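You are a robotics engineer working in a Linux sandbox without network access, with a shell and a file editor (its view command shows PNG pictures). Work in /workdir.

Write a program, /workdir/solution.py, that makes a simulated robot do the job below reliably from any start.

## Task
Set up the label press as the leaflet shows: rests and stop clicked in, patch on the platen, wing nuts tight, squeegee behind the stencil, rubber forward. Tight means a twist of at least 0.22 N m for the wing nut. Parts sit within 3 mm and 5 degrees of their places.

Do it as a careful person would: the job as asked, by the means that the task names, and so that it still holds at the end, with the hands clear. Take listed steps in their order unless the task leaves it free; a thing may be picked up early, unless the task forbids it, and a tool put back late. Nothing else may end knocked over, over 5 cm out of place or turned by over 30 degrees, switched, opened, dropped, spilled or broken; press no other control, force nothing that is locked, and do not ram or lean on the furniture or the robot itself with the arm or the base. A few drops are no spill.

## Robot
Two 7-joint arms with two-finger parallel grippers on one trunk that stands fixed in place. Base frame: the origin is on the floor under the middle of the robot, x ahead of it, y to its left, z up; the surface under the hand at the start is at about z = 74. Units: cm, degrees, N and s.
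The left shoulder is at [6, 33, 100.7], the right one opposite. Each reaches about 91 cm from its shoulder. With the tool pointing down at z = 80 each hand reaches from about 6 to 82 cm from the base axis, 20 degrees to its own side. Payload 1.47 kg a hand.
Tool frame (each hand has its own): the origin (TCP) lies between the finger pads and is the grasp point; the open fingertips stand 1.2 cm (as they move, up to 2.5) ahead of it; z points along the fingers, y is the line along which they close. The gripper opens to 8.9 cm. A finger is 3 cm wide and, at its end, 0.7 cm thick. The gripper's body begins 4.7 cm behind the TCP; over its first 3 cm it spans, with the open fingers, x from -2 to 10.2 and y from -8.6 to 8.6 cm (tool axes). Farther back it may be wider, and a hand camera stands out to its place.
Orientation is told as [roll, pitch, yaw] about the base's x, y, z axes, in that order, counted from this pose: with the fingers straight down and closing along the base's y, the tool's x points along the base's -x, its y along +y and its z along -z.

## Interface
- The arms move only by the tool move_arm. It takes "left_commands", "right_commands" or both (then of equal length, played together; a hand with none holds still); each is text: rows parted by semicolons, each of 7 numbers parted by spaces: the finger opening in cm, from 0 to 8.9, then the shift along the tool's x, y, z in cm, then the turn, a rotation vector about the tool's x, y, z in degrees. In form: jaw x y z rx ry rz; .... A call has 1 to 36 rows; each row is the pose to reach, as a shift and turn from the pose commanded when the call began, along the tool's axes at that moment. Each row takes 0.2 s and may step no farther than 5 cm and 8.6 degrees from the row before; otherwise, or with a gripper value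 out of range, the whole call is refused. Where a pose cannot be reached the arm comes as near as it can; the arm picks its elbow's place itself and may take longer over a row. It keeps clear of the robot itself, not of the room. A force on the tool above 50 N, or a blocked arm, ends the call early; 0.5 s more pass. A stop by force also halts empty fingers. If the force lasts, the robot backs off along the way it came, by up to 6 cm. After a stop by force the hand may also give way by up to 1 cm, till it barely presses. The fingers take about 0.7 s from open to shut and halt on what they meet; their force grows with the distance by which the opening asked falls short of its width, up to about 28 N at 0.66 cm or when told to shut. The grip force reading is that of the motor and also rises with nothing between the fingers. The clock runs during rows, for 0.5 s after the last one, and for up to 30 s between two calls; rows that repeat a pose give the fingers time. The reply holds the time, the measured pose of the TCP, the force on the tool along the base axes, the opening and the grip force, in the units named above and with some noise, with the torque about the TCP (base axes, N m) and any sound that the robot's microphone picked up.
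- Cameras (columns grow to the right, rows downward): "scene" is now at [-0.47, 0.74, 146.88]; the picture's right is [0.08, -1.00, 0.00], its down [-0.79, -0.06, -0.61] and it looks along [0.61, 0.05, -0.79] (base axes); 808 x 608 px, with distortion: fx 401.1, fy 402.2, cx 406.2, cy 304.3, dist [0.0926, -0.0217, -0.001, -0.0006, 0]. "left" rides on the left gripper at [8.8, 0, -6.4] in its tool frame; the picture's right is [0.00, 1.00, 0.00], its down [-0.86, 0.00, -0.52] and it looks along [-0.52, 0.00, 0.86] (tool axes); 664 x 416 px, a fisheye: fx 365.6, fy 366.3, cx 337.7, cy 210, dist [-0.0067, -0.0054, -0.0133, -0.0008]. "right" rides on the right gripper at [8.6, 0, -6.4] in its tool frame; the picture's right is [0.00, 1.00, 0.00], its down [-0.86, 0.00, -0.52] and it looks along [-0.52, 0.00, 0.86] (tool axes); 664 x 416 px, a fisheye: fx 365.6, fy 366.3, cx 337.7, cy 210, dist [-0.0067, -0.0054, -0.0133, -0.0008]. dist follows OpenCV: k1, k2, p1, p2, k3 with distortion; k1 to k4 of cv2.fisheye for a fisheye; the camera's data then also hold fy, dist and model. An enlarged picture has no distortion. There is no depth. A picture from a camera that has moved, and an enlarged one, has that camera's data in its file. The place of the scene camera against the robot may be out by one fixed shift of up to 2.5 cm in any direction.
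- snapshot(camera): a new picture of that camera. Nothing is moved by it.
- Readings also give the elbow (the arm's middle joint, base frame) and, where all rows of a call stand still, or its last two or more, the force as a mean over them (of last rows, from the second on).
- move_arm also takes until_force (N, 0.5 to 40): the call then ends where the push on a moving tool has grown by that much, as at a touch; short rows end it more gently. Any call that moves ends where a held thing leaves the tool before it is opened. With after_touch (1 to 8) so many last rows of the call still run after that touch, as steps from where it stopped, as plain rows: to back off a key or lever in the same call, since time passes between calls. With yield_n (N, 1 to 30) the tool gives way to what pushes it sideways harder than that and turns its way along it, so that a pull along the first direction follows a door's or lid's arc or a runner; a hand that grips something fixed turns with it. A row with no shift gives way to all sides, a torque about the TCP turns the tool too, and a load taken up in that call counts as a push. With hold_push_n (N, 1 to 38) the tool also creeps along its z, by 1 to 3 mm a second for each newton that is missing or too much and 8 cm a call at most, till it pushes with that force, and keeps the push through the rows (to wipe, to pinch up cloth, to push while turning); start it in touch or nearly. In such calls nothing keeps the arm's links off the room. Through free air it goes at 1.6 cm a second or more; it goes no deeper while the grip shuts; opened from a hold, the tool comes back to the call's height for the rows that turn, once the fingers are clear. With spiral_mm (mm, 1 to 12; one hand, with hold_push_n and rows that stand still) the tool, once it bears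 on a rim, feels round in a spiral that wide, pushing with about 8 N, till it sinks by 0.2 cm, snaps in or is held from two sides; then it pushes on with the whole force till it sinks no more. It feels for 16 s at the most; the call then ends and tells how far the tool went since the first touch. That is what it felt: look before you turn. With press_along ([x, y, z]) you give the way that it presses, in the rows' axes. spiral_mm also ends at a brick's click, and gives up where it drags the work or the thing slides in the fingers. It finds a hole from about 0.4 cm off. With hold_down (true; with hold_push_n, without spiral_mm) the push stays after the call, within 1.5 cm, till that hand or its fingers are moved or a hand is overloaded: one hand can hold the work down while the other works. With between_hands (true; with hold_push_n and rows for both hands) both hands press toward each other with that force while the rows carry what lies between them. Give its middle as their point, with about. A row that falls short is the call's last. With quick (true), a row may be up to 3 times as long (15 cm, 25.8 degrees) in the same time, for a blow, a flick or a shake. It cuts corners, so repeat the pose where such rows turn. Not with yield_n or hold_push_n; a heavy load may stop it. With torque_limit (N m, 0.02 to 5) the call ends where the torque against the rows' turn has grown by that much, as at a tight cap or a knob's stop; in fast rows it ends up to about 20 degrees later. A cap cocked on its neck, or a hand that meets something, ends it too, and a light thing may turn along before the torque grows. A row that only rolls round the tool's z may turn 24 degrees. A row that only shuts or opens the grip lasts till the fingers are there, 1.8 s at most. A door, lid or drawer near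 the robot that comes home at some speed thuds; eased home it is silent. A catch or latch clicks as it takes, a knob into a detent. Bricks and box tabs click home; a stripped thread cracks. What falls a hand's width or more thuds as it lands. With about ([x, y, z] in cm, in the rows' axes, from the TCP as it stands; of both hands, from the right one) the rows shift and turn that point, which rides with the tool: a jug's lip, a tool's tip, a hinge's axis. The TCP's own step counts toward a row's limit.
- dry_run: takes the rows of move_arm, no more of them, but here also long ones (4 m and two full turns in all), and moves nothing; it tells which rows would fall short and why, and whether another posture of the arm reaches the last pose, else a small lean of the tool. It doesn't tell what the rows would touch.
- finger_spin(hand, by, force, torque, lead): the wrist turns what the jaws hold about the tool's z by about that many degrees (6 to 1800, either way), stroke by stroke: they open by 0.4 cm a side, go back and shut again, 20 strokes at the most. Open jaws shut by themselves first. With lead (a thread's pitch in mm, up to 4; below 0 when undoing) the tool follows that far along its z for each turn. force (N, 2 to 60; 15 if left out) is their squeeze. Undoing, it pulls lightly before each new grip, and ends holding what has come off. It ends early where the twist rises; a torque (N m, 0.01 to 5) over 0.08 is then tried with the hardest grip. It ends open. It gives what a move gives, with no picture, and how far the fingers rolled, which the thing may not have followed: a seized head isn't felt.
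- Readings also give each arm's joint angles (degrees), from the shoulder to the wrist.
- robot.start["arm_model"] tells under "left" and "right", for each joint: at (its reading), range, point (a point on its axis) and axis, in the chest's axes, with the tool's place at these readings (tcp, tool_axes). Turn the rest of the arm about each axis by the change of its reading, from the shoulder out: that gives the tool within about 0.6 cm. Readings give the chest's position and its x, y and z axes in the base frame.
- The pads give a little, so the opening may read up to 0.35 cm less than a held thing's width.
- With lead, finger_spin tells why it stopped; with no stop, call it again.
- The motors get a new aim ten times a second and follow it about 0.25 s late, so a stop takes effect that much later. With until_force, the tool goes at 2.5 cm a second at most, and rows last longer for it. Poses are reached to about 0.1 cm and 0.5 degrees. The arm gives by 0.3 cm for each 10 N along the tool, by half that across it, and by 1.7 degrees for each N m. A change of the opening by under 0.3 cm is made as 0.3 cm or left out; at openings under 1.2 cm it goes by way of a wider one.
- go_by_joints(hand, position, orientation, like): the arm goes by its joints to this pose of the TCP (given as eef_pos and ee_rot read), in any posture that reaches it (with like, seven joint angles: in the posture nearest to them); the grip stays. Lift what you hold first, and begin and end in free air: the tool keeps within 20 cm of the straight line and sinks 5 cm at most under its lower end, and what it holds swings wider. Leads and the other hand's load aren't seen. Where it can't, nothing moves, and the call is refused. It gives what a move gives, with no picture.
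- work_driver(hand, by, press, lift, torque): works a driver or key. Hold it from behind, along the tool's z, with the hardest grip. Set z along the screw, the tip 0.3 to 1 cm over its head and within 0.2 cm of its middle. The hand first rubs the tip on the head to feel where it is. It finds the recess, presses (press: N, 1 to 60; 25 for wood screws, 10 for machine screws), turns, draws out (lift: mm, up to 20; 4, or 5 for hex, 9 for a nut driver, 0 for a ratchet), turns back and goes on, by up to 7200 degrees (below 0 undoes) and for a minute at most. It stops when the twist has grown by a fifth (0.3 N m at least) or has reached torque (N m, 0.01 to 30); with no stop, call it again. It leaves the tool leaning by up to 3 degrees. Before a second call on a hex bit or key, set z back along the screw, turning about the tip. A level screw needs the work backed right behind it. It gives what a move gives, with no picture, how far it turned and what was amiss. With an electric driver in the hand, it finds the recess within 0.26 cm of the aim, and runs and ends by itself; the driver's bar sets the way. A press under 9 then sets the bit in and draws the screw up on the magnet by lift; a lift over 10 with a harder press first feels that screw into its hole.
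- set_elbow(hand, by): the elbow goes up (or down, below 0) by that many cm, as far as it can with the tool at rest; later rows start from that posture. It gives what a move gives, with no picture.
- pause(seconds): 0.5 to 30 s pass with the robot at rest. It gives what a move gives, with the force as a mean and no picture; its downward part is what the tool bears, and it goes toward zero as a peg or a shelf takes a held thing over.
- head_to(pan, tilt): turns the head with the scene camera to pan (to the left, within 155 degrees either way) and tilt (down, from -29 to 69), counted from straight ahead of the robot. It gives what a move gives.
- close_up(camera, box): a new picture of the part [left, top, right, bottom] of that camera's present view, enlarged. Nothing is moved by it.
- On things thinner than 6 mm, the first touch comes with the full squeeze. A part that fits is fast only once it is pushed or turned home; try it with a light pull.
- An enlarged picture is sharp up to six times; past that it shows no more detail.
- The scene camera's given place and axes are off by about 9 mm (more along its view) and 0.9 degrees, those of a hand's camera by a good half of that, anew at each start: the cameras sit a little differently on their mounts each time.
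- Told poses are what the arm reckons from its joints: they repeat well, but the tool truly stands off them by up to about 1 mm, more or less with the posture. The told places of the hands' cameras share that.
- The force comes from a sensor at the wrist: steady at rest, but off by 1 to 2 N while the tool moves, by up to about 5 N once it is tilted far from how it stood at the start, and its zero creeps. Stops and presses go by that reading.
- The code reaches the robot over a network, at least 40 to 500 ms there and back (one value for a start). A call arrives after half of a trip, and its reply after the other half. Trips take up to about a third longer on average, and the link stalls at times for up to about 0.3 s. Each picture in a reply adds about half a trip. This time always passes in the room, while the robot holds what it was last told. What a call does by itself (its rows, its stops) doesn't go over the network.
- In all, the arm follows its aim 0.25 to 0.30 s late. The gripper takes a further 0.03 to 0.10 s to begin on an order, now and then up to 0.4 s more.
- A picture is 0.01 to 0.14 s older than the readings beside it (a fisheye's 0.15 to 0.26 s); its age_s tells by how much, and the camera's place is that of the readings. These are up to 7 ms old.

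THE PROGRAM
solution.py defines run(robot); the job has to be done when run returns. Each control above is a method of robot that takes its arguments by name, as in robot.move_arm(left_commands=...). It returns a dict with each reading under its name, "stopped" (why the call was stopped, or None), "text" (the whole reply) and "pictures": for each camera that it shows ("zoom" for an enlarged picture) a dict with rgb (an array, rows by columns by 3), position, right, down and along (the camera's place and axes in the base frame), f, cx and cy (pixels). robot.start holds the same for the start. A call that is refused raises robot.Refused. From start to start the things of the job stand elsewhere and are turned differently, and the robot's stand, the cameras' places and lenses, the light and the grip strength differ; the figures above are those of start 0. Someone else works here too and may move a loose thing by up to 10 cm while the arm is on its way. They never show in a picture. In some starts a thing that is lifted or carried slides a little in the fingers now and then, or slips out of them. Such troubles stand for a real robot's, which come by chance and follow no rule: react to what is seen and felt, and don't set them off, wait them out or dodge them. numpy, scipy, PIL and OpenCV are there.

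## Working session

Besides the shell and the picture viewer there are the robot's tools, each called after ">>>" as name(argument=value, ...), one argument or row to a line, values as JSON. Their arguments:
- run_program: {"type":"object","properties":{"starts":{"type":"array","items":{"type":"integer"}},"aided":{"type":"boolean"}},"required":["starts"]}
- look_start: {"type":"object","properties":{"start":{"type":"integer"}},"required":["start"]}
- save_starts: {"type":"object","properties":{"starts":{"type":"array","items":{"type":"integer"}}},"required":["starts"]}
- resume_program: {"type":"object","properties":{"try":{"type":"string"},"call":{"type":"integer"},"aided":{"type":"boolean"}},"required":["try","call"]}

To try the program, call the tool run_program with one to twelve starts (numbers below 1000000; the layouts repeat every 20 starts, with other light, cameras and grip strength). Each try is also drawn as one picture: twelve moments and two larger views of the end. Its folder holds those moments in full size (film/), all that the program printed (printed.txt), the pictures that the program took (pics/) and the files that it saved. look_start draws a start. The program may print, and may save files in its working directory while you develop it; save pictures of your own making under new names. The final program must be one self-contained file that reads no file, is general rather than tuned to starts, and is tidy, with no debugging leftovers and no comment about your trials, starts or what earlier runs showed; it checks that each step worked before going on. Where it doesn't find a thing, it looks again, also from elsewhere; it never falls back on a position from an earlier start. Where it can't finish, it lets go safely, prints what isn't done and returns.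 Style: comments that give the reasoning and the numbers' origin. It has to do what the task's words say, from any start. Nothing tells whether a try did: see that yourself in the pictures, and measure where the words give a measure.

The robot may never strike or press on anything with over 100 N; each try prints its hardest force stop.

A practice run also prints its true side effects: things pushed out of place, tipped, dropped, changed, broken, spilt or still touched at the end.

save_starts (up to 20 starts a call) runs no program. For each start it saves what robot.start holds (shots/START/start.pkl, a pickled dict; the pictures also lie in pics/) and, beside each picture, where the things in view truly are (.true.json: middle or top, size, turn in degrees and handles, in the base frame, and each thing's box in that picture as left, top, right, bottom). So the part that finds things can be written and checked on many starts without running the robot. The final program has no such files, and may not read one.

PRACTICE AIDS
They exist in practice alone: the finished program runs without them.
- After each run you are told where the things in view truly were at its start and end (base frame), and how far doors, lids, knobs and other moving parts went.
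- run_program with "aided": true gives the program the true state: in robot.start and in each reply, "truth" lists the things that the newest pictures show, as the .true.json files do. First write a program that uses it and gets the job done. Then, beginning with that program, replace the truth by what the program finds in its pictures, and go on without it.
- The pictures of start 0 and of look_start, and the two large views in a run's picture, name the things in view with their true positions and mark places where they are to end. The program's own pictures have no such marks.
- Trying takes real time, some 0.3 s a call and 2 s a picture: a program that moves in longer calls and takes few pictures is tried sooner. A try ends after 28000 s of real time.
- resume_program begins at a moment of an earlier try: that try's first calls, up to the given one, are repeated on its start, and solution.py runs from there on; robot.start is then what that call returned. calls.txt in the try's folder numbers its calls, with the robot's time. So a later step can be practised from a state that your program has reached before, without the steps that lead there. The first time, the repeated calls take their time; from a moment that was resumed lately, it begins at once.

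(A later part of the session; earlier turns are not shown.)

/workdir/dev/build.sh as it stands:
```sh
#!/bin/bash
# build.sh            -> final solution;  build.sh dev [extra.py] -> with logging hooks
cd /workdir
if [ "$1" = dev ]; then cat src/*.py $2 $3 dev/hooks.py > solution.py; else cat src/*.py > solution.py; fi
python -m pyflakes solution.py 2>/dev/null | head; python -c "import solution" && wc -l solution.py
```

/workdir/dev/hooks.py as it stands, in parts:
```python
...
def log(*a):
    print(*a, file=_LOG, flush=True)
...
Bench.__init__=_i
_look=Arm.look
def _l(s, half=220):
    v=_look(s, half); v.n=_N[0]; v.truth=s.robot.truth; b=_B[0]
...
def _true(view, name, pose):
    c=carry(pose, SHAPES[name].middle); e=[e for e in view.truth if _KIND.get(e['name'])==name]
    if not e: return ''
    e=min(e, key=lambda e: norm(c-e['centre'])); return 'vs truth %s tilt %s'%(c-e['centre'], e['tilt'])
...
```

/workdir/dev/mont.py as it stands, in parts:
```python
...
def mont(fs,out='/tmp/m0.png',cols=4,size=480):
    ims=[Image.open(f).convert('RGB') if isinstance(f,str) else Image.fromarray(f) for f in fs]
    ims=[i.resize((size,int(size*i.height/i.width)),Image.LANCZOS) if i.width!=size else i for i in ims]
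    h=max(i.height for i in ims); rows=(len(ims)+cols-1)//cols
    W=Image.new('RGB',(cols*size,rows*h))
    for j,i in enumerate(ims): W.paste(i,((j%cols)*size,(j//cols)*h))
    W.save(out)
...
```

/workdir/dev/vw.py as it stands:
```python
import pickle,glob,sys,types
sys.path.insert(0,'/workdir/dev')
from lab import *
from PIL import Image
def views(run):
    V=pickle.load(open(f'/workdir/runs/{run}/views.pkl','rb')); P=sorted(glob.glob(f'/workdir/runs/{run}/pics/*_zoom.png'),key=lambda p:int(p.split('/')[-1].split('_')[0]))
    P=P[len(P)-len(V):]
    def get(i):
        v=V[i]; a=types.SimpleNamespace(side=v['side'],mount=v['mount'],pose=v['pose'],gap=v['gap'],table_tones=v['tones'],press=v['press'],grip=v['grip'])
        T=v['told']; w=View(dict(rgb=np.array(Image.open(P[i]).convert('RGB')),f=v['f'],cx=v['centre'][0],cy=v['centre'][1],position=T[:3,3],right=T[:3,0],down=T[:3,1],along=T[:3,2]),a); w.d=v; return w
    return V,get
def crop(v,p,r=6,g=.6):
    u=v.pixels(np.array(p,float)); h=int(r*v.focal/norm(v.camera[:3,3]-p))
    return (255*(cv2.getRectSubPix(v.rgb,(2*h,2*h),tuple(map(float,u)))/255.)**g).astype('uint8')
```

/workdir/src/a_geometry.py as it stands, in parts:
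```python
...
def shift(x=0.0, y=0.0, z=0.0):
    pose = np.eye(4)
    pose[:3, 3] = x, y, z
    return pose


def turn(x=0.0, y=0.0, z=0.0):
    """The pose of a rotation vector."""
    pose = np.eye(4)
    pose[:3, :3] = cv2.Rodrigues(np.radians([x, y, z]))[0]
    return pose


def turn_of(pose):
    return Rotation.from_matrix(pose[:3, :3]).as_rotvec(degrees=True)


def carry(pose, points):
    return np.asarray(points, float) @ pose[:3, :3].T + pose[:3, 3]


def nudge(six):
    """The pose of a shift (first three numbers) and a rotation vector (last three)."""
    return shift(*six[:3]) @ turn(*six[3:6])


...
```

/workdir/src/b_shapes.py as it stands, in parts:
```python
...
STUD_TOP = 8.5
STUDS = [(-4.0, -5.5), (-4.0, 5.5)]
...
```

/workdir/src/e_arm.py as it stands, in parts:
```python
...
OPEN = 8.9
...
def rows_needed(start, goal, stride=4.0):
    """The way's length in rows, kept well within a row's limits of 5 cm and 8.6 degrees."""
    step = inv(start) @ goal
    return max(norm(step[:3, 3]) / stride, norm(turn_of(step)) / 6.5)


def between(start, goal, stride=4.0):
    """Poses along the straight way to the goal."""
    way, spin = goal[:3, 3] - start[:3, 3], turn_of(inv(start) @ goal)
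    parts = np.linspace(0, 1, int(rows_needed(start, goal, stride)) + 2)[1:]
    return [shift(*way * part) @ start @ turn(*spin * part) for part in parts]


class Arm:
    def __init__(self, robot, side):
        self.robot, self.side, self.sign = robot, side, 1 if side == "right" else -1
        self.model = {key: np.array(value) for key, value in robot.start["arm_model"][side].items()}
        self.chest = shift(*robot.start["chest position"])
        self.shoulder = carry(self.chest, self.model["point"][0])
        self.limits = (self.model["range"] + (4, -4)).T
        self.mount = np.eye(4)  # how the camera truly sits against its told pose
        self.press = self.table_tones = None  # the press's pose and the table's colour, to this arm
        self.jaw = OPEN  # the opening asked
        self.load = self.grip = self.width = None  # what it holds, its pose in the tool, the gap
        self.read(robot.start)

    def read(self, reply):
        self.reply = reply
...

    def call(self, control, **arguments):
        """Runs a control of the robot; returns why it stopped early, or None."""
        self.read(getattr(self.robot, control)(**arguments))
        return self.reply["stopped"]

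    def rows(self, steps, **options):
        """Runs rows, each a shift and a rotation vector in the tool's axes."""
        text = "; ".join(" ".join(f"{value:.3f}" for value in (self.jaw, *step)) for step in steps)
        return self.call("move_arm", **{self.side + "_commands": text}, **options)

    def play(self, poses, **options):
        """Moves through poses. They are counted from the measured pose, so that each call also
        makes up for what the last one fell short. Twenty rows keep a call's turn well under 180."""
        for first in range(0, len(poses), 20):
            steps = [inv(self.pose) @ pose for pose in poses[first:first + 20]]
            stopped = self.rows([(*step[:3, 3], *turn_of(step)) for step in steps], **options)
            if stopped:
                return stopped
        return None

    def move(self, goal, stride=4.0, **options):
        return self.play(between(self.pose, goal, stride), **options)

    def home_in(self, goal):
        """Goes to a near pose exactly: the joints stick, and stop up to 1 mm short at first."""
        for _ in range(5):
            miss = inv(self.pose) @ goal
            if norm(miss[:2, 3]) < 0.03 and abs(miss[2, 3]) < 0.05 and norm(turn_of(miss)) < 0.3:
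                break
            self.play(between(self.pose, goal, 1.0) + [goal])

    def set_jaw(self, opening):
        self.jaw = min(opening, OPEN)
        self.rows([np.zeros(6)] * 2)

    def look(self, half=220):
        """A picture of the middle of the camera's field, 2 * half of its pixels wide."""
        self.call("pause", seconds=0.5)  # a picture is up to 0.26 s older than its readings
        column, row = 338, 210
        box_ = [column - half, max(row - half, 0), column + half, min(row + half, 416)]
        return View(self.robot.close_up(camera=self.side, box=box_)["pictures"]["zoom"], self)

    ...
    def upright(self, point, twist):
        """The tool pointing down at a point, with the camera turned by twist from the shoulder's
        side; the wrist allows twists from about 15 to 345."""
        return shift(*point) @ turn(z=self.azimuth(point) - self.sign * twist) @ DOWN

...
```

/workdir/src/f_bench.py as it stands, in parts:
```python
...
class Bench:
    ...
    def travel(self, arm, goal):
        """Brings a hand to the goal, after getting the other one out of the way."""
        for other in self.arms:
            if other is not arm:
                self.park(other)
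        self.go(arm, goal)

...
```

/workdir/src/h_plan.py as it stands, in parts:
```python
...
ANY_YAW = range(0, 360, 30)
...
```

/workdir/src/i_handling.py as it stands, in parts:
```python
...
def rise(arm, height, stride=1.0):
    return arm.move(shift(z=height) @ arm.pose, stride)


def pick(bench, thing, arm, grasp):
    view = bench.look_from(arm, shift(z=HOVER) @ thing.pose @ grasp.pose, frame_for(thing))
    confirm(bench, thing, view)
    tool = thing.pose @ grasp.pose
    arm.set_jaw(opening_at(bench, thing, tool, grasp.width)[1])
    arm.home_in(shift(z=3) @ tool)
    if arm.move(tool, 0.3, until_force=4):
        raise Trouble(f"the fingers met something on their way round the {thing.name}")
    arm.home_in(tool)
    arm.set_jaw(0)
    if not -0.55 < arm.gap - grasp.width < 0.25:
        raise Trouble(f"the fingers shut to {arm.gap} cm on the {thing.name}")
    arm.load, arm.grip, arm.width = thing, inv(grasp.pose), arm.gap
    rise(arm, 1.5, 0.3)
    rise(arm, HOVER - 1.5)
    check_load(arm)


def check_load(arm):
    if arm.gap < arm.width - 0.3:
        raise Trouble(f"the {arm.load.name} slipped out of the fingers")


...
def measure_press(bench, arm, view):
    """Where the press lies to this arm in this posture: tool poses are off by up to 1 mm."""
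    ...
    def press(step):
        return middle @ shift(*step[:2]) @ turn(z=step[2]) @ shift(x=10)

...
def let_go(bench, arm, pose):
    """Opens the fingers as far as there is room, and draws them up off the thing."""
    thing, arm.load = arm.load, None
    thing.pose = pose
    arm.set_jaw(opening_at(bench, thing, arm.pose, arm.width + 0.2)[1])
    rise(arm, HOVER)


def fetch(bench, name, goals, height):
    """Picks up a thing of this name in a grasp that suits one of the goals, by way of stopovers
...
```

View /tmp/m0.png

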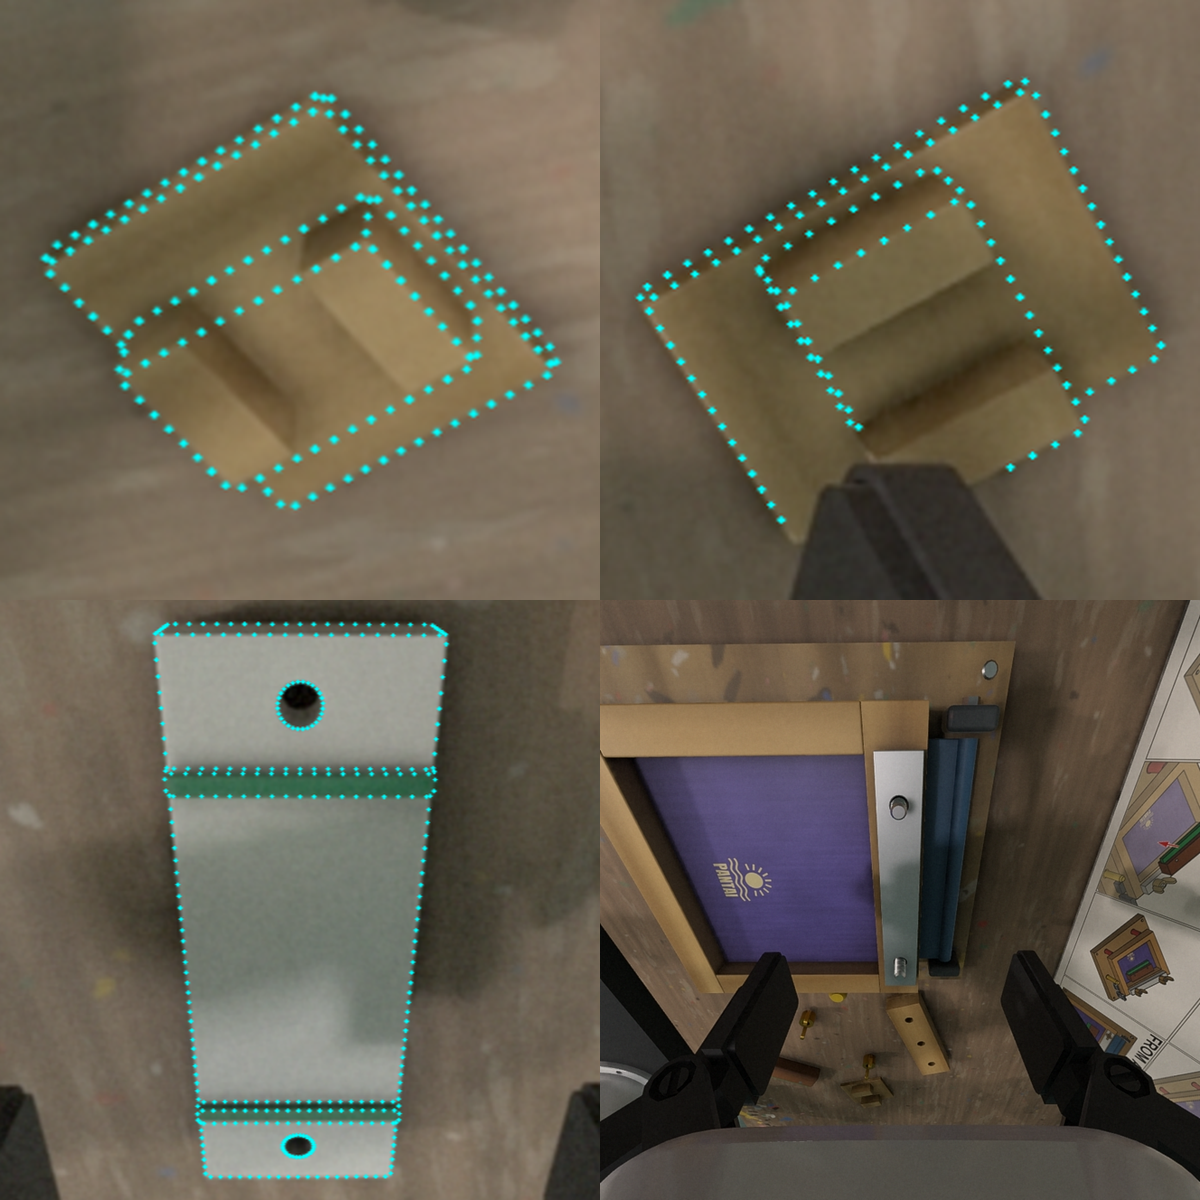

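```bash
cd /workdir; python - <<'E'
s=open('src/e_arm.py').read()
a=s.index('    def call(self'); b=s.index('    def set_jaw')
s=s[:a]+'''    def call(self, control, **arguments):
        """Runs a control of the robot; returns why it stopped early, or None."""
        self.read(getattr(self.robot, control)(**arguments))
        if control != "pause":
            self.aim = self.pose
        return self.reply["stopped"]

    def rows(self, steps, jaws=None, **options):
        """Runs rows, each a shift and a rotation vector in the tool's axes.

        Rows count from the pose last commanded, so that is kept track of: the joints stick, and
        counting from the measured pose would double their lag of 0.5 mm. Where the two poses lie
        far apart, the robot has changed its aim or fallen short, and the measured one is taken.
        """
        aim = self.aim @ nudge(steps[-1])
        text = "; ".join(" ".join(f"{value:.4f}" for value in (jaw, *step))
                         for jaw, step in zip(jaws or itertools.repeat(self.jaw), steps))
        stopped = self.call("move_arm", **{self.side + "_commands": text}, **options)
        self.lag = inv(aim) @ self.pose
        if not stopped and "hold_push_n" not in options and rows_needed(aim, self.pose, 0.25) < 1:
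            self.aim = aim
        return stopped

    def play(self, poses, **options):
        """Moves through poses; twenty rows keep a call's turn well under 180 degrees."""
        for first in range(0, len(poses), 20):
            steps = [inv(self.aim) @ pose for pose in poses[first:first + 20]]
            stopped = self.rows([(*step[:3, 3], *turn_of(step)) for step in steps], **options)
            if stopped:
                return stopped
        return None

    def move(self, goal, stride=4.0, **options):
        return self.play(between(self.aim, goal, stride), **options)

'''+s[b:]
s=s.replace("        self.read(robot.start)\n","        self.read(robot.start)\n        self.aim = self.pose  # the pose last commanded\n")
open('src/e_arm.py','w').write(s)
s=open('src/i_handling.py').read()
s=s.replace("    arm.home_in(shift(z=3) @ tool)\n","    arm.move(shift(z=3) @ tool, 1.0)\n").replace("    arm.home_in(tool)\n","")
s=s.replace("return arm.move(shift(z=height) @ arm.pose, stride)","return arm.move(shift(z=height) @ arm.aim, stride)")
open('src/i_handling.py','w').write(s)
s=open('dev/hooks.py').read()
s=s.replace("_look=Arm.look\n","""_rows=Arm.rows
def _r(s,*a,**k):
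    r=_rows(s,*a,**k)
    if not r and 'hold_push_n' not in k: log('      lag',s.pose[:3,:3]@s.lag[:3,3],turn_of(s.lag).round(1))
    return r
Arm.rows=_r
_look=Arm.look
""")
open('dev/hooks.py','w').write(s)
E
cat > dev/x2.py <<'E'


def nutz(bench,arm,g): return (arm.pose@g)[2,3]-bench.level
def start_nut(bench,stud):
    for k in range(3):
        try:
            arm,goal=fetch(bench,'nut',[bench.press@shift(*stud,STUD_TOP)@turn(z=a) for a in ANY_YAW],2.5); break
        except Trouble:
            for a in bench.arms:
                if a.pose[2,3]<bench.level+8: a.load=None; a.set_jaw(OPEN); rise(a,6)
    g=arm.grip
    def tool(press,h): return arm.upright(carry(press,(*stud,STUD_TOP+h+g[2,3])),180-150*arm.sign)
    bench.travel(arm,tool(arm.press,2.5)); check_load(arm)
    v=arm.look(200); P=measure_press(bench,arm,v); log(_true(v,'nut',arm.pose@g))
    arm.move(tool(P,.4),1.0); arm.move(tool(P,-1),.1,until_force=3); log('nut z',nutz(bench,arm,g))
    arm.look(130)
    arm.rows([np.zeros(6)]*3,hold_push_n=8,spiral_mm=3); log('nut z',nutz(bench,arm,g))
    v=arm.look(130); log(_true(v,'nut',arm.pose@g))
    for k in range(5):
        arm.rows([(0,0,0,0,0,10*i) for i in range(1,7)],hold_push_n=4,torque_limit=.15); log('nut z',nutz(bench,arm,g))
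    v=arm.look(130); log(_true(v,'nut',arm.pose@g))
    st=arm.move(shift(z=.6)@arm.pose,.06,until_force=7); log('nut z',nutz(bench,arm,g))
    arm.rows([np.zeros(6)]*3,hold_push_n=3); log('nut z',nutz(bench,arm,g))
    return arm,g
def finish(bench,arm,g):
    t=arm.load; let_go(bench,arm,arm.pose@g); t.placed=True
    arm.set_jaw(OPEN); v=arm.look(200); log(_true(v,'nut',t.pose))
def run(robot):
    bench=Bench(robot)
    arm,g=start_nut(bench,STUDS[0]); log(arm.reply['text'])
    for k in range(26):
        back=[(0,0,0,0,0,-22.5*i) for i in range(1,9)]
        arm.jaw=5.2; arm.rows([np.zeros(6)]*2+back+back[-1:]); arm.set_jaw(0)
        st=arm.rows([(0,0,0,0,0,10*i) for i in range(1,19)],hold_push_n=3,torque_limit=.1); log('nut z',nutz(bench,arm,g))
        if k==3: v=arm.look(130); log(_true(v,'nut',arm.pose@g))
        if st: break
    for k in range(14):
        arm.rows([(0,0,0,0,0,1*i) for i in (1,2,3,3,3)])
        if abs(arm.torque[2])>.35: break
    finish(bench,arm,g)
    arm,g=start_nut(bench,STUDS[1])
    for by in (180,360,1800,1800,1800):
        st=arm.call('finger_spin',hand=arm.side,by=by,force=15,torque=.3,lead=1.25); log('nut z',nutz(bench,arm,g)); log(arm.reply['text'][:300],'...',arm.reply['text'][-400:])
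        v=arm.look(130); log(_true(v,'nut',arm.pose@g))
        if st: break
    finish(bench,arm,g)
E
dev/build.sh dev dev/x2.py dev/state.py
```

```text
1455 solution.py
```

>>> resume_program(
  try="011_start18",
  call=548,
  aided=true,
)

```text
start 18: the program ran to its end; ended at 1372 s after 164 calls; force stops 0; side effects: none; picture: runs/012_start18/film.png
truly, at the start (base frame, cm): white platen middle [33.1, 35.7, 75.1], turned -100.0 degrees; black patch middle [45.1, -35.3, 75.8], turned -71.0 degrees; orange spacer middle [62.4, -15.0, 74.4], turned 163.0 degrees; orange spacer middle [65.9, -32.5, 74.4], turned 121.0 degrees; violet label screen middle [53.6, 39.6, 74.9], turned 117.0 degrees; clamp bar middle [26.5, 15.8, 74.5], turned 74.0 degrees; label squeegee middle [33.1, -28.2, 74.8], turned 149.0 degrees; red screen rest middle [51.6, -14.5, 76.6], turned -71.0 degrees; red screen rest middle [53.2, -19.3, 76.6], turned -71.0 degrees; yellow side stop middle [54.8, -24.0, 77.4], turned -71.0 degrees; wing nut middle [38.9, -16.3, 75.1], turned -108.0 degrees; wing nut middle [46.0, -26.0, 75.1], turned -103.0 degrees; blue hinge plate middle [54.1, 5.0, 79.3], turned to 70.0 degrees (shut 0.0, open 70.0); patch rest middle [45.1, -35.3, 74.8], turned -71.0 degrees; stop holder middle [53.2, -19.3, 75.0], turned -71.0 degrees
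truly, at the end (base frame, cm): white platen middle [39.5, 4.9, 76.9], turned 90.0 degrees; black patch middle [39.5, 5.0, 77.8], turned 90.0 degrees; orange spacer middle [50.6, -0.6, 77.9], turned 168.0 degrees; orange spacer middle [50.7, 10.5, 77.9], turned 143.0 degrees; violet label screen middle [42.6, 4.9, 79.2], turned -90.0 degrees; clamp bar middle [50.6, 4.9, 80.6], turned 90.0 degrees; label squeegee middle [33.1, -28.2, 74.8], turned 149.0 degrees; red screen rest middle [33.8, 12.0, 76.4], turned -35.0 degrees; red screen rest middle [33.8, -2.0, 76.4], turned -9.0 degrees; yellow side stop middle [45.0, -6.0, 77.2], turned -32.0 degrees; wing nut middle [50.6, -0.5, 82.6], turned 14.0 degrees; wing nut middle [50.6, 10.5, 82.2], turned 77.0 degrees; blue hinge plate middle [52.5, 5.0, 77.5], turned to -0.0 degrees (shut 0.0, open 70.0); press leaflet middle [76.9, 2.5, 87.3], turned -88.0 degrees; stop holder middle [53.2, -19.3, 75.0], turned -72.0 degrees
truly, parts that move: blue hinge plate turns from 0 (shut) to 70 (open) degrees: 70 at the start, -0 to 70 on the way, -0 at the end
```

```bash
cd /workdir; cat > dev/lg.sh <<'E'
#!/bin/bash
sed -e 's/np.float64//g' -e "s/'//g" -e 's/"[a-z]* joints allow a turn about the tools z of": \[[^]]*\]//' -e 's/{}//' -e 's/  */ /g' -e 's/\[ /[/g' -e 's/ \]/]/g' -e 's/, / /g' -e 's/until_force/uf/' -e 's/hold_push_n/push/' -e 's/torque_limit/tl/' -e 's/q357 \[[^]]*\]//' -e 's/-0\.0 /0 /g' -e 's/\b0\.0\b/0/g' -e 's/stopped in row/row/' -e 's/(\(right\|left\) hand)://' -e 's/the force on the tool changed by as much.*as was asked[^{]*/touch/' -e 's/\.0000\?//' -e 's/ move / /' -e 's/\(\.[0-9][0-9][0-9]\)[0-9]*/\1/g' -e 's/  */ /g' -e 's/ *$//' /workdir/runs/$1/log.txt | awk '/^ lag/{printf "%s",$0; next} {printf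 "\n%s",$0} END{print ""}'
E
dev/lg.sh 012_start18 | cut -c1-330 | head -120
```

```text
 #549 921s r 16 jaw [8.900] [-17.17 -21.33 14.99] [-0.2 7.7 2.1] F [0.6 -0.7 0.1] M [0.08 0.1 0] gap 8.89 lag [0.01 -0. 0.02] [0.2 -0.3 -0.1]
 #550 922s r 1 jaw [8.900] [-17.18 -21.29 14.98] [-0.2 7.7 2.0] F [0.7 -0.6 0.1] M [0.08 0.11 0] gap 8.89 lag [-0. 0.04 0.01] [0.2 -0.3 -0.]
 #552 picture r
 #553 927s r 15 jaw [8.900] [-15.72 -19.77 14.91] [0.3 7.8 -88.0] F [0.5 -0.9 -0.1] M [0.12 0.1 0.03] gap 8.89 lag [-0.01 -0.02 -0.06] [-0.3 -0.2 -0.]
 #554 928s r 1 jaw [8.900] [-15.73 -19.76 14.92] [0.3 7.8 -87.8] F [0.3 -0.9 0.1] M [0.12 0.06 0.02] gap 8.89 lag [-0.02 -0.01 -0.05] [-0.3 -0.2 -0.2]
 #556 picture r
 finds nut [(0.74 -15.6 -21.3 1.2 up) (0.41 -15.3 -21.2 0.9 side) (0.39 -15.2 -21.7 0.9 side) (0.36 -16.0 -21.0 0.9 side)] vs truth [-0.05 0. 0.12] tilt 0
PICK nut left cost 0 width 4.16 [-15.63 -21.28 1.16]
 #557 934s r 10 jaw [8.900] [-26.5 -46.92 25.96] [0.1 -0.2 -47.4] F [0.5 -0.6 -0.1] M [0.08 0.08 0.01] gap 8.89 lag [-0.02 0.06 -0.05] [-0.1 -0.2 0.2]
 #558 935s go_b r 1 jaw [] [-26.5 -46.88 25.96] [-0.1 -0.2 -47.4] F [0.1 -0.6 -0.1] M [0.08 0.03 0.01] gap 8.89
 #559 936s r 1 jaw [8.900] [-26.52 -47.08 26.] [0.3 0.1 -47.4] F [0.4 -1.3 0.2] M [0.16 0.07 0.01] gap 8.89 lag [-0.04 -0.1 -0.01] [-0.3 0.1 0.2]
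 #560 941s l 20 jaw [8.900] [-7.75 -6.25 17.18] [-0.3 -0.2 138.5] F [1.1 0.9 -1.4] M [-0.1 0.17 0.01] gap 8.89 lag [-0.02 -0.05 -0.02] [-0.2 -0.2 -0.]
 #561 943s l 5 jaw [8.900] [-15.59 -21.32 9.22] [0 0.3 162.7] F [1.6 0.7 -1.0] M [-0.1 0.22 0] gap 8.89 lag [0.05 -0.05 0.01] [0. 0.3 -0.3]
 #562 944s go_b l 1 jaw [] [-15.59 -21.29 9.21] [0 0.3 162.7] F [1.2 0.6 -1.3] M [-0.07 0.16 0] gap 8.89
 #563 945s l 1 jaw [8.900] [-15.7 -21.31 9.23] [0 0.3 162.7] F [1.2 0.6 -1.1] M [-0.07 0.17 0.01] gap 8.89 lag [-0.06 -0.03 0.02] [0. 0.3 -0.3]
 #565 picture l
TROUBLE the nut is not where it was
 #566 952s l 20 jaw [8.900] [-17.53 31.22 27.1] [-0.3 -0.1 71.2] F [1.1 0.8 -1.4] M [-0.1 0.17 0.01] gap 8.89 lag [-0.07 -0.05 0.02] [0.4 0.2 0.2]
 #567 953s l 5 jaw [8.900] [-26.49 37. 25.95] [-0.2 0 47.4] F [1.1 0.4 -1.4] M [-0.05 0.15 0.01] gap 8.89 lag [0.02 -0.02 -0.06] [0.2 0. -0.1]
 #568 955s go_b l 1 jaw [] [-26.49 37.03 25.97] [0.1 -0.1 47.4] F [0.6 0.4 -1.3] M [-0.05 0.09 0.01] gap 8.89
 #569 956s l 1 jaw [8.900] [-26.49 37.05 25.96] [-0.4 0.2 47.4] F [0.8 0.5 -1.5] M [-0.06 0.13 0.01] gap 8.89 lag [0.02 0.03 -0.05] [0.4 0.2 -0.1]
 #570 960s r 10 jaw [8.900] [-17.12 -21.42 15.11] [0.2 8.1 2.1] F [0.4 -0.9 -0.1] M [0.13 0.08 -0.01] gap 8.89 lag [0.05 -0.09 0.14] [-0.2 0.1 -0.1]
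 #571 962s go_b r 1 jaw [] [-17.12 -21.43 15.15] [0.1 8.1 2.1] F [0.4 -0.5 0.1] M [0.07 0.06 0] gap 8.89
 #572 963s r 1 jaw [8.900] [-17.12 -21.34 14.94] [0.1 8.1 2.1] F [0.5 -0.5 0.1] M [0.04 0.08 0] gap 8.89 lag [0.04 -0.01 -0.03] [-0.1 0.1 -0.1]
 #574 picture r
 #575 968s r 15 jaw [8.900] [-15.69 -19.71 14.92] [0.2 8.1 -88.0] F [0.3 -0.8 -0.1] M [0.1 0.06 0.02] gap 8.89 lag [0. 0.04 -0.05] [-0.2 0.1 -0.]
 #576 969s r 1 jaw [8.900] [-15.69 -19.72 14.93] [0.2 8.1 -87.8] F [0.3 -0.6 0] M [0.08 0.07 0.01] gap 8.89 lag [0. 0.03 -0.04] [-0.2 0.1 -0.2]
 #578 picture r
 finds nut [(0.73 -21.8 -18.9 1.2 up) (0.34 -22.2 -19.0 0.9 side)] vs truth [-0.12 -0.05 0.12] tilt 0
PICK nut left cost 0 width 4.16 [-21.8 -18.93 1.16]
 #579 974s r 10 jaw [8.900] [-26.55 -46.99 25.95] [0.1 0.1 -47.3] F [1.0 -0.2 -0.5] M [0.04 0.15 0] gap 8.89 lag [-0.07 -0.01 -0.06] [-0.1 0.1 0.1]
 #580 976s go_b r 1 jaw [] [-26.54 -47. 26.] [0.2 0.1 -47.3] F [0.5 -0.5 -0.2] M [0.07 0.1 0.01] gap 8.89
 #581 976s r 1 jaw [8.900] [-26.43 -47. 26.] [0.2 0.1 -47.3] F [0.3 -0.7 0.1] M [0.09 0.07 0.01] gap 8.89 lag [0.05 -0.02 -0.01] [-0.2 0.1 0.1]
 #582 982s l 20 jaw [8.900] [-15.22 -10.39 14.16] [-0.1 0.5 145.8] F [0.8 0.5 -1.3] M [-0.08 0.12 0.01] gap 8.89 lag [0.05 -0.04 0.2] [-0.1 0.4 -0.1]
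 #583 983s l 3 jaw [8.900] [-21.73 -18.92 9.46] [0.2 0 161.2] F [0.5 0.9 -1.6] M [-0.1 0.08 0.01] gap 8.89 lag [0.08 0.01 0.25] [-0.2 -0. 0.]
 #584 985s go_b l 1 jaw [] [-21.68 -18.87 9.54] [0.1 0.2 161.2] F [1.1 0.2 -1.2] M [-0.02 0.16 0.01] gap 8.89
 #585 986s l 1 jaw [8.900] [-21.78 -18.87 9.18] [0.3 -0.3 161.2] F [0.8 0.4 -1.4] M [-0.06 0.12 0.01] gap 8.89 lag [0.02 0.06 -0.03] [-0.3 -0.3 0.]
 #587 picture l
 confirm nut [-0.1 0.06 0. 0. 0. 0.41] vs truth [-0.04 -0.14 0.12] tilt 0 score 0.82
 #588 989s l 2 jaw [5.600] [-21.78 -18.87 9.18] [0.3 -0.3 161.2] F [0.9 0.4 -1.2] M [-0.06 0.14 0.01] gap 5.61 lag [0.02 0.06 -0.03] [-0.3 -0.3 0.]
 #589 991s l 4 jaw [5.600] [-21.75 -18.98 6.2] [0.2 -0.3 161.7] F [0.8 0.5 -1.1] M [-0.07 0.12 0.01] gap 5.61 lag [-0.02 0.04 -0.01] [-0.2 -0.3 -0.1]
 #590 994s l 11 jaw [5.600] {uf: 4} [-21.74 -19.01 3.19] [0.2 -0.3 161.7] F [0.5 0.5 -1.4] M [-0.05 0.07 0.01] gap 5.61 lag [-0.01 0.01 -0.02] [-0.2 -0.3 -0.1]
 #591 995s l 2 jaw [0] [-21.74 -19. 3.19] [0.2 -0.3 161.7] F [0.5 0.7 -1.0] M [-0.09 0.09 0.01] gap 4.16 lag [-0.01 0.02 -0.02] [-0.2 -0.3 -0.1]
 #592 998s l 6 jaw [0] [-21.77 -19.11 4.62] [0.2 -0.3 161.7] F [0.6 0.5 -1.7] M [-0.07 0.09 0] gap 4.16 lag [-0.04 -0.09 -0.09] [-0.2 -0.3 -0.1]
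 #593 1000s l 5 jaw [0] [-21.82 -19.1 9.12] [0.2 -0.3 161.7] F [1.2 0.4 -1.5] M [-0.05 0.18 0] gap 4.16 lag [-0.09 -0.08 -0.09] [-0.2 -0.3 -0.1]
 #594 1005s l 20 jaw [0] [-5.36 -7.25 13.83] [-0.1 -0.1 -79.4] F [1.0 0.2 -1.4] M [-0.03 0.15 0] gap 4.16 lag [-0.01 -0.08 -0.1] [0.1 -0.1 -0.1]
 #595 1006s l 2 jaw [0] [-3.94 -5.59 14.07] [-0.2 -0.1 -67.0] F [0.9 0.4 -1.4] M [-0.06 0.12 0.01] gap 4.16 lag [-0.04 -0.04 -0.15] [0.2 -0.1 0.]
 #596 1007s go_b l 1 jaw [] [-3.95 -5.57 14.06] [-0.4 0 -67.1] F [0.8 0.5 -1.5] M [-0.07 0.12 0.01] gap 4.16
 #597 1008s l 1 jaw [0] [-3.85 -5.56 14.18] [0.1 -0.2 -67.1] F [0.9 0.6 -1.5] M [-0.08 0.12 0.01] gap 4.16 lag [0.05 -0.01 -0.04] [-0.1 -0.2 0.1]
 #599 picture l
 press [0. 0.03 0. 0. 0. 0.01] abs [54.59 4.95 74.08]
vs truth [0.03 -0.09 0.08] tilt 0
 #600 1011s l 3 jaw [0] [-3.88 -5.57 12.11] [0 -0.2 -67.1] F [1.1 0.5 -1.3] M [-0.06 0.17 0.01] gap 4.16 lag [0.01 -0.04 -0.01] [0. -0.2 0.2]
 #601 1015s l 15 jaw [0] {uf: 3} [-3.9 -5.58 11.04] [0.2 -0.2 -67.1] F [0.9 0.2 -0.8] M [-0.04 0.1 0.01] gap 4.16 STOP row 15 touch
nut z 7.829
 #603 picture l
 #604 1034s l 3 jaw [0] {push: 8 spiral_mm: 3} [-3.91 -5.58 10.94] [0.4 -0.9 -68.4] F [-1.5 1.9 8.1] M [0.03 0.02 0.03] gap 4.16 {the left tool went since the first touch: [-0.02 0.03 -0.11]}
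nut z 7.729
 #606 picture l
vs truth [-0. -0.13 -0.05] tilt 0
 #607 1037s l 6 jaw [0] {push: 4 tl: 0.15} [-3.92 -5.58 10.92] [0.8 -0.3 -127.2] F [1.6 -0.2 2.8] M [0.01 0.2 0.04] gap 4.16
nut z 7.709
 #608 1039s l 6 jaw [0] {push: 4 tl: 0.15} [-3.92 -5.58 10.9] [0.7 0.8 172.5] F [0.8 1.0 4.2] M [-0.19 0.18 0.03] gap 4.16
nut z 7.689
 #609 1041s l 6 jaw [0] {push: 4 tl: 0.15} [-3.9 -5.56 10.87] [0 0.9 112.5] F [1.9 -0.5 3.0] M [-0.16 0.25 0.04] gap 4.16
nut z 7.659
 #610 1043s l 6 jaw [0] {push: 4 tl: 0.15} [-3.88 -5.56 10.85] [-0.6 0.4 52.3] F [1.6 0 2.7] M [0.03 0.22 0.05] gap 4.16
nut z 7.639
 #611 1045s l 6 jaw [0] {push: 4 tl: 0.15} [-3.89 -5.56 10.84] [-0.7 -0.7 -7.4] F [1.6 0.6 2.9] M [-0.06 0.14 0.04] gap 4.16
nut z 7.629
 #613 picture l
vs truth [0.02 -0.12 -0.05] tilt 0
 #614 1049s l 11 jaw [0] {uf: 7} [-3.89 -5.56 10.84] [-0.7 -0.7 -7.5] F [4.3 -2.4 -2.5] M [-0.08 0.02 0.02] gap 4.16 STOP row 11 touch
nut z 7.629
 #615 1051s l 3 jaw [0] {push: 3} [-3.89 -5.56 10.83] [-0.7 -0.7 -7.5] F [1.4 0.8 5.1] M [-0.07 0.12 0.03] gap 4.16
nut z 7.619
time_s: 1050.7
left_eef_pos: [50.6 -0.58 84.89]
left_ee_rot: [-0.7 -0.7 -7.5]
left_contact_force: [1.4 0.8 5.1]
left_mean force: [2.18 -0.09 3.04]
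left_wrist_torque: [-0.07 0.12 0.03]
left_finger_gap: 4.16
left_grasp_force: 27.6
left_joint angles: [-5.0 33.3 48.6 104.8 -30.1 54.6 -130.8]
left_elbow: [25.29 30.73 123.3]
right_eef_pos: [28.03 -42.0 100.06]
right_ee_rot: [0.2 0.1 -47.3]
right_contact_force: [0.1 -0.4 -0.5]
right_mean force: [0.24 -0.47 -0.35]
right_wrist_torque: [0.06 0.02 0.01]
right_finger_gap: 8.89
right_grasp_force: 0
right_joint angles: [-19.1 -49.6 -2.4 150.6 -1.7 79.0 -153.0]
right_elbow: [-11.99 -26.98 123.71]
left joints allow a turn about the tools z of: [60.0 -330.0]
chest position: [-0.01 -0.02 100.7]
chest axes: [[1.0 0 01] [0 1.0 0] [-0.000 0 1.0]]
head pan tilt: [3.0 57.9]
 #616 1054s l 11 jaw [5.200] [-3.97 -5.47 10.38] [0.4 0.5 172.3] F [1.2 0.8 -0.7] M [-0.1 0.17 0.01] gap 5.17 lag [-0.08 0.09 -0.45] [0.3 -0.2 0.2]
 #617 1056s l 2 jaw [0] [-3.99 -5.55 10.44] [0.6 0.5 172.4] F [1.8 -2.2 -0.9] M [-0.05 0.14 0.02] gap 4.16 lag [-0.02 -0.08 0.06] [-0.2 0. -0.1]
 #618 1061s l 18 jaw [0] {push: 3 tl: 0.1} [-3.8 -5.59 10.37] [-0.7 -0.7 -7.7] F [3.5 -0.5 2.4] M [-0.16 0.13 0.04] gap 4.16
nut z 7.159
 #619 1064s l 11 jaw [5.200] [-3.93 -5.47 10.13] [0.4 0.6 172.4] F [1.2 0.5 -0.9] M [-0.07 0.18 0] gap 5.17 lag [-0.13 0.12 -0.24] [0.3 -0.1 -0.1]
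 #620 1066s l 2 jaw [0] [-4.04 -5.55 10.15] [0.5 0.7 172.4] F [1.5 -2.0 0.7] M [-0.07 0.21 0.02] gap 4.16 lag [-0.11 -0.08 0.02] [-0.1 0.1 0.]
 #621 1070s l 18 jaw [0] {push: 3 tl: 0.1} [-3.77 -5.6 10.11] [-0.6 -0.9 -7.5] F [4.1 -2.3 3.2] M [-0.2 0.2 0.03] gap 4.16
nut z 6.899
 #622 1074s l 11 jaw [5.200] [-4.03 -5.49 9.88] [0.4 0.7 172.4] F [1.3 0.6 -1.3] M [-0.07 0.2 0] gap 5.24 lag [-0.26 0.11 -0.23] [0.2 -0.2 0.1]
 #623 1076s l 2 jaw [0] [-4.02 -5.54 9.89] [0.5 0.6 172.2] F [-0.4 -1.1 -0.9] M [-0.1 0.21 0.03] gap 4.16 lag [0.01 -0.05 0.01] [-0.1 -0.1 0.2]
 #624 1080s l 18 jaw [0] {push: 3 tl: 0.1} [-3.73 -5.6 9.84] [-0.6 -0.8 -7.5] F [2.8 -2.2 2.5] M [-0.17 0.16 0.02] gap 4.16
nut z 6.629
 #625 1084s l 11 jaw [5.200] [-4. -5.49 9.6] [0.4 0.6 172.4] F [1.0 0.4 -1.0] M [-0.05 0.15 0] gap 5.24 lag [-0.27 0.11 -0.24] [0.2 -0.2 0.1]
 #626 1085s l 2 jaw [0] [-4.06 -5.56 9.61] [0.4 0.6 172.3] F [-0.3 -1.3 -0.7] M [-0.07 0.22 0.02] gap 4.16 lag [-0.06 -0.07 0.01] [-0. -0. 0.1]
 #627 1089s l 18 jaw [0] {push: 3 tl: 0.1} [-3.75 -5.59 9.59] [-0.7 -0.9 -7.3] F [3.8 -1.5 2.4] M [-0.04 0.17 0.04] gap 4.16
nut z 6.380
 #629 picture l
vs truth [0.16 -0.14 -1.] tilt 0
 #630 1094s l 11 jaw [5.200] [-4.04 -5.54 9.32] [0.3 0.5 172.4] F [0.5 0.3 0.5] M [-0.01 0.22 0.04] gap 5.24 lag [-0.29 0.05 -0.27] [0.4 -0.4 0.3]
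 #631 1096s l 2 jaw [0] [-3.96 -5.57 9.48] [0.4 0.6 172.3] F [0.5 -0.5 2.2] M [-0.04 0.25 0.01] gap 4.16 lag [0.08 -0.03 0.16] [-0.1 0.1 0.1]
```

```bash
cd /workdir; dev/lg.sh 012_start18 | tail -n +121 | grep -v "^\(left\|right\|chest\|head\)" | sed 's/ lag.*//' | awk '/PICK nut/{p=1} p==1&&/#/&&!/push|fing|uf/{next} {print}' | cut -c1-420 | head -90
```

```text
 #632 1098s l 18 jaw [0] {push: 3 tl: 0.1} [-3.95 -5.54 9.47] [0.2 0.6 145.8] F [0.6 -0.6 -0.9] M [-0.05 0.15 -0.06] gap 4.16 STOP row 4 the torque grew by the amount asked; the commanded pose is now the measured one {stopped in row 4 (left hand): the torque grew by the amount asked; the commanded pose is now the measured one}
nut z 6.259
 #633 1100s l 5 jaw [0] [-3.95 -5.54 9.47] [0.2 0.6 142.8] F [1.0 0.3 -0.9] M [-0.06 0.17 0.05] gap 4.16
 #634 1102s l 5 jaw [0] [-3.95 -5.54 9.47] [0.2 0.5 139.8] F [1.0 0.8 -1.3] M [-0.09 0.15 0.05] gap 4.16
 #635 1103s l 5 jaw [0] [-3.94 -5.54 9.47] [0.2 0.5 137.0] F [1.1 0.6 -1.2] M [-0.09 0.17 0.04] gap 4.16
 #636 1105s l 5 jaw [0] [-3.94 -5.54 9.47] [0.2 0.5 134.0] F [1.0 0.4 -1.1] M [-0.06 0.17 0.05] gap 4.16
 #637 1107s l 5 jaw [0] [-3.94 -5.53 9.47] [0.1 0.6 130.7] F [1.0 0.5 -1.0] M [-0.02 0.15 0.02] gap 4.16
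 #638 1108s l 5 jaw [0] [-3.94 -5.53 9.47] [0.1 0.5 127.8] F [0.9 0.5 -1.1] M [-0.06 0.14 0.05] gap 4.16
 #639 1110s l 5 jaw [0] [-3.93 -5.53 9.47] [0.1 0.5 124.9] F [1.5 0.3 -1.1] M [-0.05 0.23 0.05] gap 4.16
 #640 1112s l 5 jaw [0] [-3.93 -5.53 9.47] [0.1 0.5 121.8] F [1.3 0.4 -1.3] M [-0.05 0.18 0.06] gap 4.16
 #641 1114s l 5 jaw [0] [-3.93 -5.53 9.47] [0 0.4 119.1] F [1.3 0.6 -1.7] M [-0.08 0.16 0.04] gap 4.16
 #642 1115s l 5 jaw [0] [-3.92 -5.53 9.47] [0 0.5 115.6] F [1.3 0.7 -1.2] M [-0.09 0.17 0.03] gap 4.16
 #643 1117s l 5 jaw [0] [-3.92 -5.52 9.47] [0 0.6 112.8] F [1.2 0.5 -1.2] M [-0.07 0.18 0.03] gap 4.16
 #644 1119s l 5 jaw [0] [-3.92 -5.52 9.47] [0 0.6 109.8] F [1.3 0.4 -1.3] M [-0.05 0.19 0.02] gap 4.16
 #645 1120s l 5 jaw [0] [-3.91 -5.52 9.47] [0 0.6 107.0] F [1.0 0.2 -0.9] M [-0.03 0.13 0.03] gap 4.16
 #646 1122s l 5 jaw [0] [-3.91 -5.52 9.47] [-0.1 0.6 103.6] F [1.1 0.7 -1.3] M [-0.1 0.14 0.03] gap 4.16
 #647 1123s l 2 jaw [5.800] [-3.91 -5.52 9.46] [-0.1 0.6 103.6] F [1.0 0.7 -1.0] M [-0.11 0.15 0.01] gap 5.83
 #648 1125s l 6 jaw [5.800] [-3.98 -5.51 15.49] [-0.1 0.7 103.6] F [0.8 0.5 -1.4] M [-0.07 0.13 0.01] gap 5.83
 #649 1127s l 2 jaw [8.900] [-3.99 -5.53 15.48] [-0.1 0.6 103.5] F [0.9 0.5 -1.4] M [-0.07 0.14 0] gap 8.89
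 #651 picture l
vs truth [-0.01 -0.06 -1.12] tilt 0
 #652 1133s l 19 jaw [8.900] [-26.43 37.04 25.87] [0 0.2 47.1] F [1.1 0.4 -1.4] M [-0.04 0.16 0.01] gap 8.89
 #653 1134s go_b l 1 jaw [] [-26.45 37.02 25.82] [0.1 0.2 47.1] F [0.8 0.4 -0.8] M [-0.05 0.12 0.01] gap 8.89
 #654 1135s l 1 jaw [8.900] [-26.41 37.03 26.08] [0 0.1 47.1] F [0.9 0.5 -0.8] M [-0.06 0.15 0] gap 8.89
 #655 1139s r 9 jaw [8.900] [-9.93 -30.72 15.05] [0.2 8.0 -15.2] F [0.3 -0.5 -0.1] M [0.08 0.05 0] gap 8.89
 #656 1140s r 1 jaw [8.900] [-9.96 -30.6 15.05] [0.2 8.0 -15.2] F [0.4 -0.6 0] M [0.1 0.07 0] gap 8.89
 #658 picture r
 #659 1146s r 15 jaw [8.900] [-8.08 -29.55 15.01] [0.1 8.3 -105.2] F [0.1 -0.4 0.1] M [0.06 0.03 0.02] gap 8.89
 #660 1146s r 1 jaw [8.900] [-8.07 -29.53 15.02] [0.1 8.3 -105.1] F [-0.1 -0.5 -0.2] M [0.08 0 0.01] gap 8.89
 #662 picture r
 finds nut [(0.75 -8.6 -31.0 1.2 up) (0.4 -8.2 -31.1 0.9 side) (0.36 -9.0 -31.3 0.9 side)] vs truth [-0.07 -0.03 0.12] tilt 0
PICK nut right cost 0 width 4.16 [-8.55 -31.01 1.16]
 confirm nut [0.02 -0. 0. 0. 0. -0.2] vs truth [-0.08 -0.02 0.12] tilt 0 score 0.77
 #670 1162s r 11 jaw [5.600] {uf: 4} [-8.61 -31.01 3.2] [-0.2 -0.1 167.0] F [-0.1 -0.4 0] M [0.06 0 0] gap 5.57
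 press [-0.01 -0. 0. 0. 0. -0.06] abs [54.49 4.97 74.06]
vs truth [0.13 0.08 0.07] tilt 0
 #681 1184s r 14 jaw [0] {uf: 3} [-4. 5.56 11.78] [0 0.1 14.4] F [-0.2 -0.7 0.5] M [0.06 0.01 0.01] gap 4.16 STOP row 7 touch
nut z 8.569
 #684 1188s r 3 jaw [0] {push: 8 spiral_mm: 3} [-3.81 5.54 11.02] [0.2 -0.2 14.3] F [0.6 -0.7 1.1] M [0.06 0.01 0.01] gap 4.16 STOP row 3 it sank and bears again or is held from two sides; the commanded pose is now the measured one {the right tool went since the first touch: [0.04 -0.06 -0.7] stopped in row 3 (right hand): it sank and bears again or is held from two sides; the commanded pose is now the measured one}
nut z 7.809
vs truth [0.09 0.03 0.03] tilt 0
 #687 1192s r 6 jaw [0] {push: 4 tl: 0.15} [-3.85 5.45 10.99] [0.2 -0.1 -45.6] F [-2.1 -3.3 4.0] M [0.01 0.03 0.02] gap 4.16
nut z 7.779
 #688 1194s r 6 jaw [0] {push: 4 tl: 0.15} [-3.93 5.42 10.97] [0.1 0.1 -105.6] F [-4.0 -4.0 4.6] M [-0.01 0.02 0.05] gap 4.16
nut z 7.759
 #689 1195s r 6 jaw [0] {push: 4 tl: 0.15} [-4.01 5.49 10.96] [-0.1 -0.1 -165.6] F [-4.8 -3.7 3.5] M [-0.18 0.07 0.02] gap 4.16
nut z 7.749
 #690 1197s r 6 jaw [0] {push: 4 tl: 0.15} [-3.98 5.59 10.93] [-0.1 -0.1 134.4] F [-4.6 -2.4 3.1] M [0 0.13 0.04] gap 4.16
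nut z 7.719
 #691 1199s r 6 jaw [0] {push: 4 tl: 0.15} [-3.92 5.6 10.89] [0 -0.4 74.3] F [-2.8 -0.4 3.5] M [-0.04 -0.01 0.04] gap 4.16
nut z 7.679
vs truth [-0.02 0.09 0.] tilt 0
 #694 1204s r 10 jaw [0] {uf: 7} [-3.92 5.6 10.89] [-0.1 -0.4 74.2] F [-0.9 0.8 -0.2] M [0.03 -0.05 -0.01] gap 4.16 STOP row 10 touch
nut z 7.679
 #695 1205s r 3 jaw [0] {push: 3} [-3.92 5.6 10.89] [0 -0.4 74.3] F [-3.6 0 3.6] M [-0.04 -0.01 -0.03] gap 4.16
nut z 7.679
 #696 1221s fing r 1 jaw [] {by: 180 force: 15 torque: 0.3 lead: 1.25} [-3.99 5.47 10.84] [-0.5 -0.2 74.1] F [-0.2 -0.3 0] M [0.04 -0.02 0.01] gap 6.16 {fingers rolled: 180.0 strokes: 2}
nut z 7.629
time_s: 1221.3
fingers rolled: 180.0
strokes: 2
vs truth [-0.07 -0.04 0.05] tilt 0
 #699 1250s fing r 1 jaw [] {by: 360 force: 15 torque: 0.3 lead: 1.25} [-3.94 5.52 10.75] [-0.5 -0.2 74.1] F [-0.1 -0.5 0.1] M [0.08 -0.01 0.01] gap 6.16 {fingers rolled: 360.0 strokes: 3}
nut z 7.539
time_s: 1250.4
fingers rolled: 360.0
strokes: 3
vs truth [-0.02 0. 0.06] tilt 0
 #702 1313s fing r 1 jaw [] {by: 1800 force: 15 torque: 0.3 lead: 1.25} [-3.93 5.49 10.49] [0.2 -0.3 44.0] F [-0.1 -0.7 0] M [0.1 -0.01 0.01] gap 6.16 {fingers rolled: 930.0 strokes: 6}
nut z 7.279
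time_s: 1313.3
fingers rolled: 930.0
strokes: 6
vs truth [-0.03 -0.02 0.1] tilt 0
 #705 1363s fing r 1 jaw [] {by: 1800 force: 15 torque: 0.3 lead: 1.25} [-3.9 5.56 10.16] [0 0.3 -124.9] F [-0.5 -1.1 0.3] M [0.01 0.08 0.02] gap 1.67 STOP the grip shut on nothing {fingers rolled: 403.0 strokes: 4}
nut z 6.949
time_s: 1363.3
fingers rolled: 403.0
strokes: 4
stopped: the grip shut on nothing
vs truth [0.01 0.05 -0.03] tilt 0
vs truth [0.01 0.05 -0.03] tilt 0
cpu 7
```

```bash
cd /workdir; python - <<'E'
import sys; sys.path.insert(0,'/workdir/dev')
from vw import *
V,get=views('012_start18')
for i,v in enumerate(V): print(i,v['n'],v['load'],[(e['centre'],e['yaw'],e['foot_top_z']) for e in v['truth'] if e['name']=='wing nut' and e['centre'][2]>80])
I=[i for i,v in enumerate(V) if any(e['name']=='wing nut' and e['centre'][2]>80 for e in v['truth']) and (v['load'] or v['gap']>8)]
ims=[]
for i in I:
    v=get(i); p=carry(v.hand,(0,0,3))
    if v.hand[2,3]<88: ims.append(crop(v,p,4.5,.8))
mont(ims[:12],cols=4,size=350)
E
```

```text
0 552 None []
1 556 None []
2 565 None []
3 574 None []
4 578 None []
5 587 None []
6 599 nut [([50.6, -0.5, 86.2], 23.0, [85.0, 87.4])]
7 603 nut [([50.6, -0.5, 83.0], 23.0, [81.8, 84.1])]
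8 606 nut [([50.6, -0.5, 83.0], 22.0, [81.8, 84.1])]
9 613 nut [([50.6, -0.5, 82.9], 83.0, [81.7, 84.0])]
10 629 nut [([50.6, -0.5, 82.6], 83.0, [81.5, 83.8])]
11 651 None [([50.6, -0.5, 82.6], 14.0, [81.5, 83.8])]
12 658 None [([50.6, -0.5, 82.6], 14.0, [81.5, 83.8])]
13 662 None [([50.6, -0.5, 82.6], 14.0, [81.5, 83.8])]
14 667 None [([50.6, -0.5, 82.6], 14.0, [81.5, 83.8])]
15 679 nut [([50.6, -0.5, 82.6], 14.0, [81.5, 83.8]), ([50.4, 10.4, 86.1], 104.0, [85.0, 87.3])]
16 683 nut [([50.6, -0.5, 82.6], 14.0, [81.5, 83.8]), ([50.4, 10.5, 83.8], 104.0, [82.6, 84.9])]
17 686 nut [([50.6, -0.5, 82.6], 14.0, [81.5, 83.8]), ([50.6, 10.5, 83.0], 104.0, [81.8, 84.1])]
18 693 nut [([50.6, -0.5, 82.6], 14.0, [81.5, 83.8]), ([50.6, 10.5, 82.9], 164.0, [81.7, 84.0])]
19 698 nut [([50.6, -0.5, 82.6], 14.0, [81.5, 83.8]), ([50.6, 10.5, 82.8], -16.0, [81.7, 84.0])]
20 701 nut [([50.6, -0.5, 82.6], 14.0, [81.5, 83.8]), ([50.6, 10.5, 82.7], -16.0, [81.5, 83.8])]
21 704 nut [([50.6, -0.5, 82.6], 14.0, [81.5, 83.8]), ([50.6, 10.5, 82.4], 134.0, [81.2, 83.5])]
22 707 nut [([50.6, -0.5, 82.6], 14.0, [81.5, 83.8]), ([50.6, 10.5, 82.2], 77.0, [81.1, 83.4])]
23 712 None [([50.6, -0.5, 82.6], 14.0, [81.5, 83.8]), ([50.6, 10.5, 82.2], 77.0, [81.1, 83.4])]
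```

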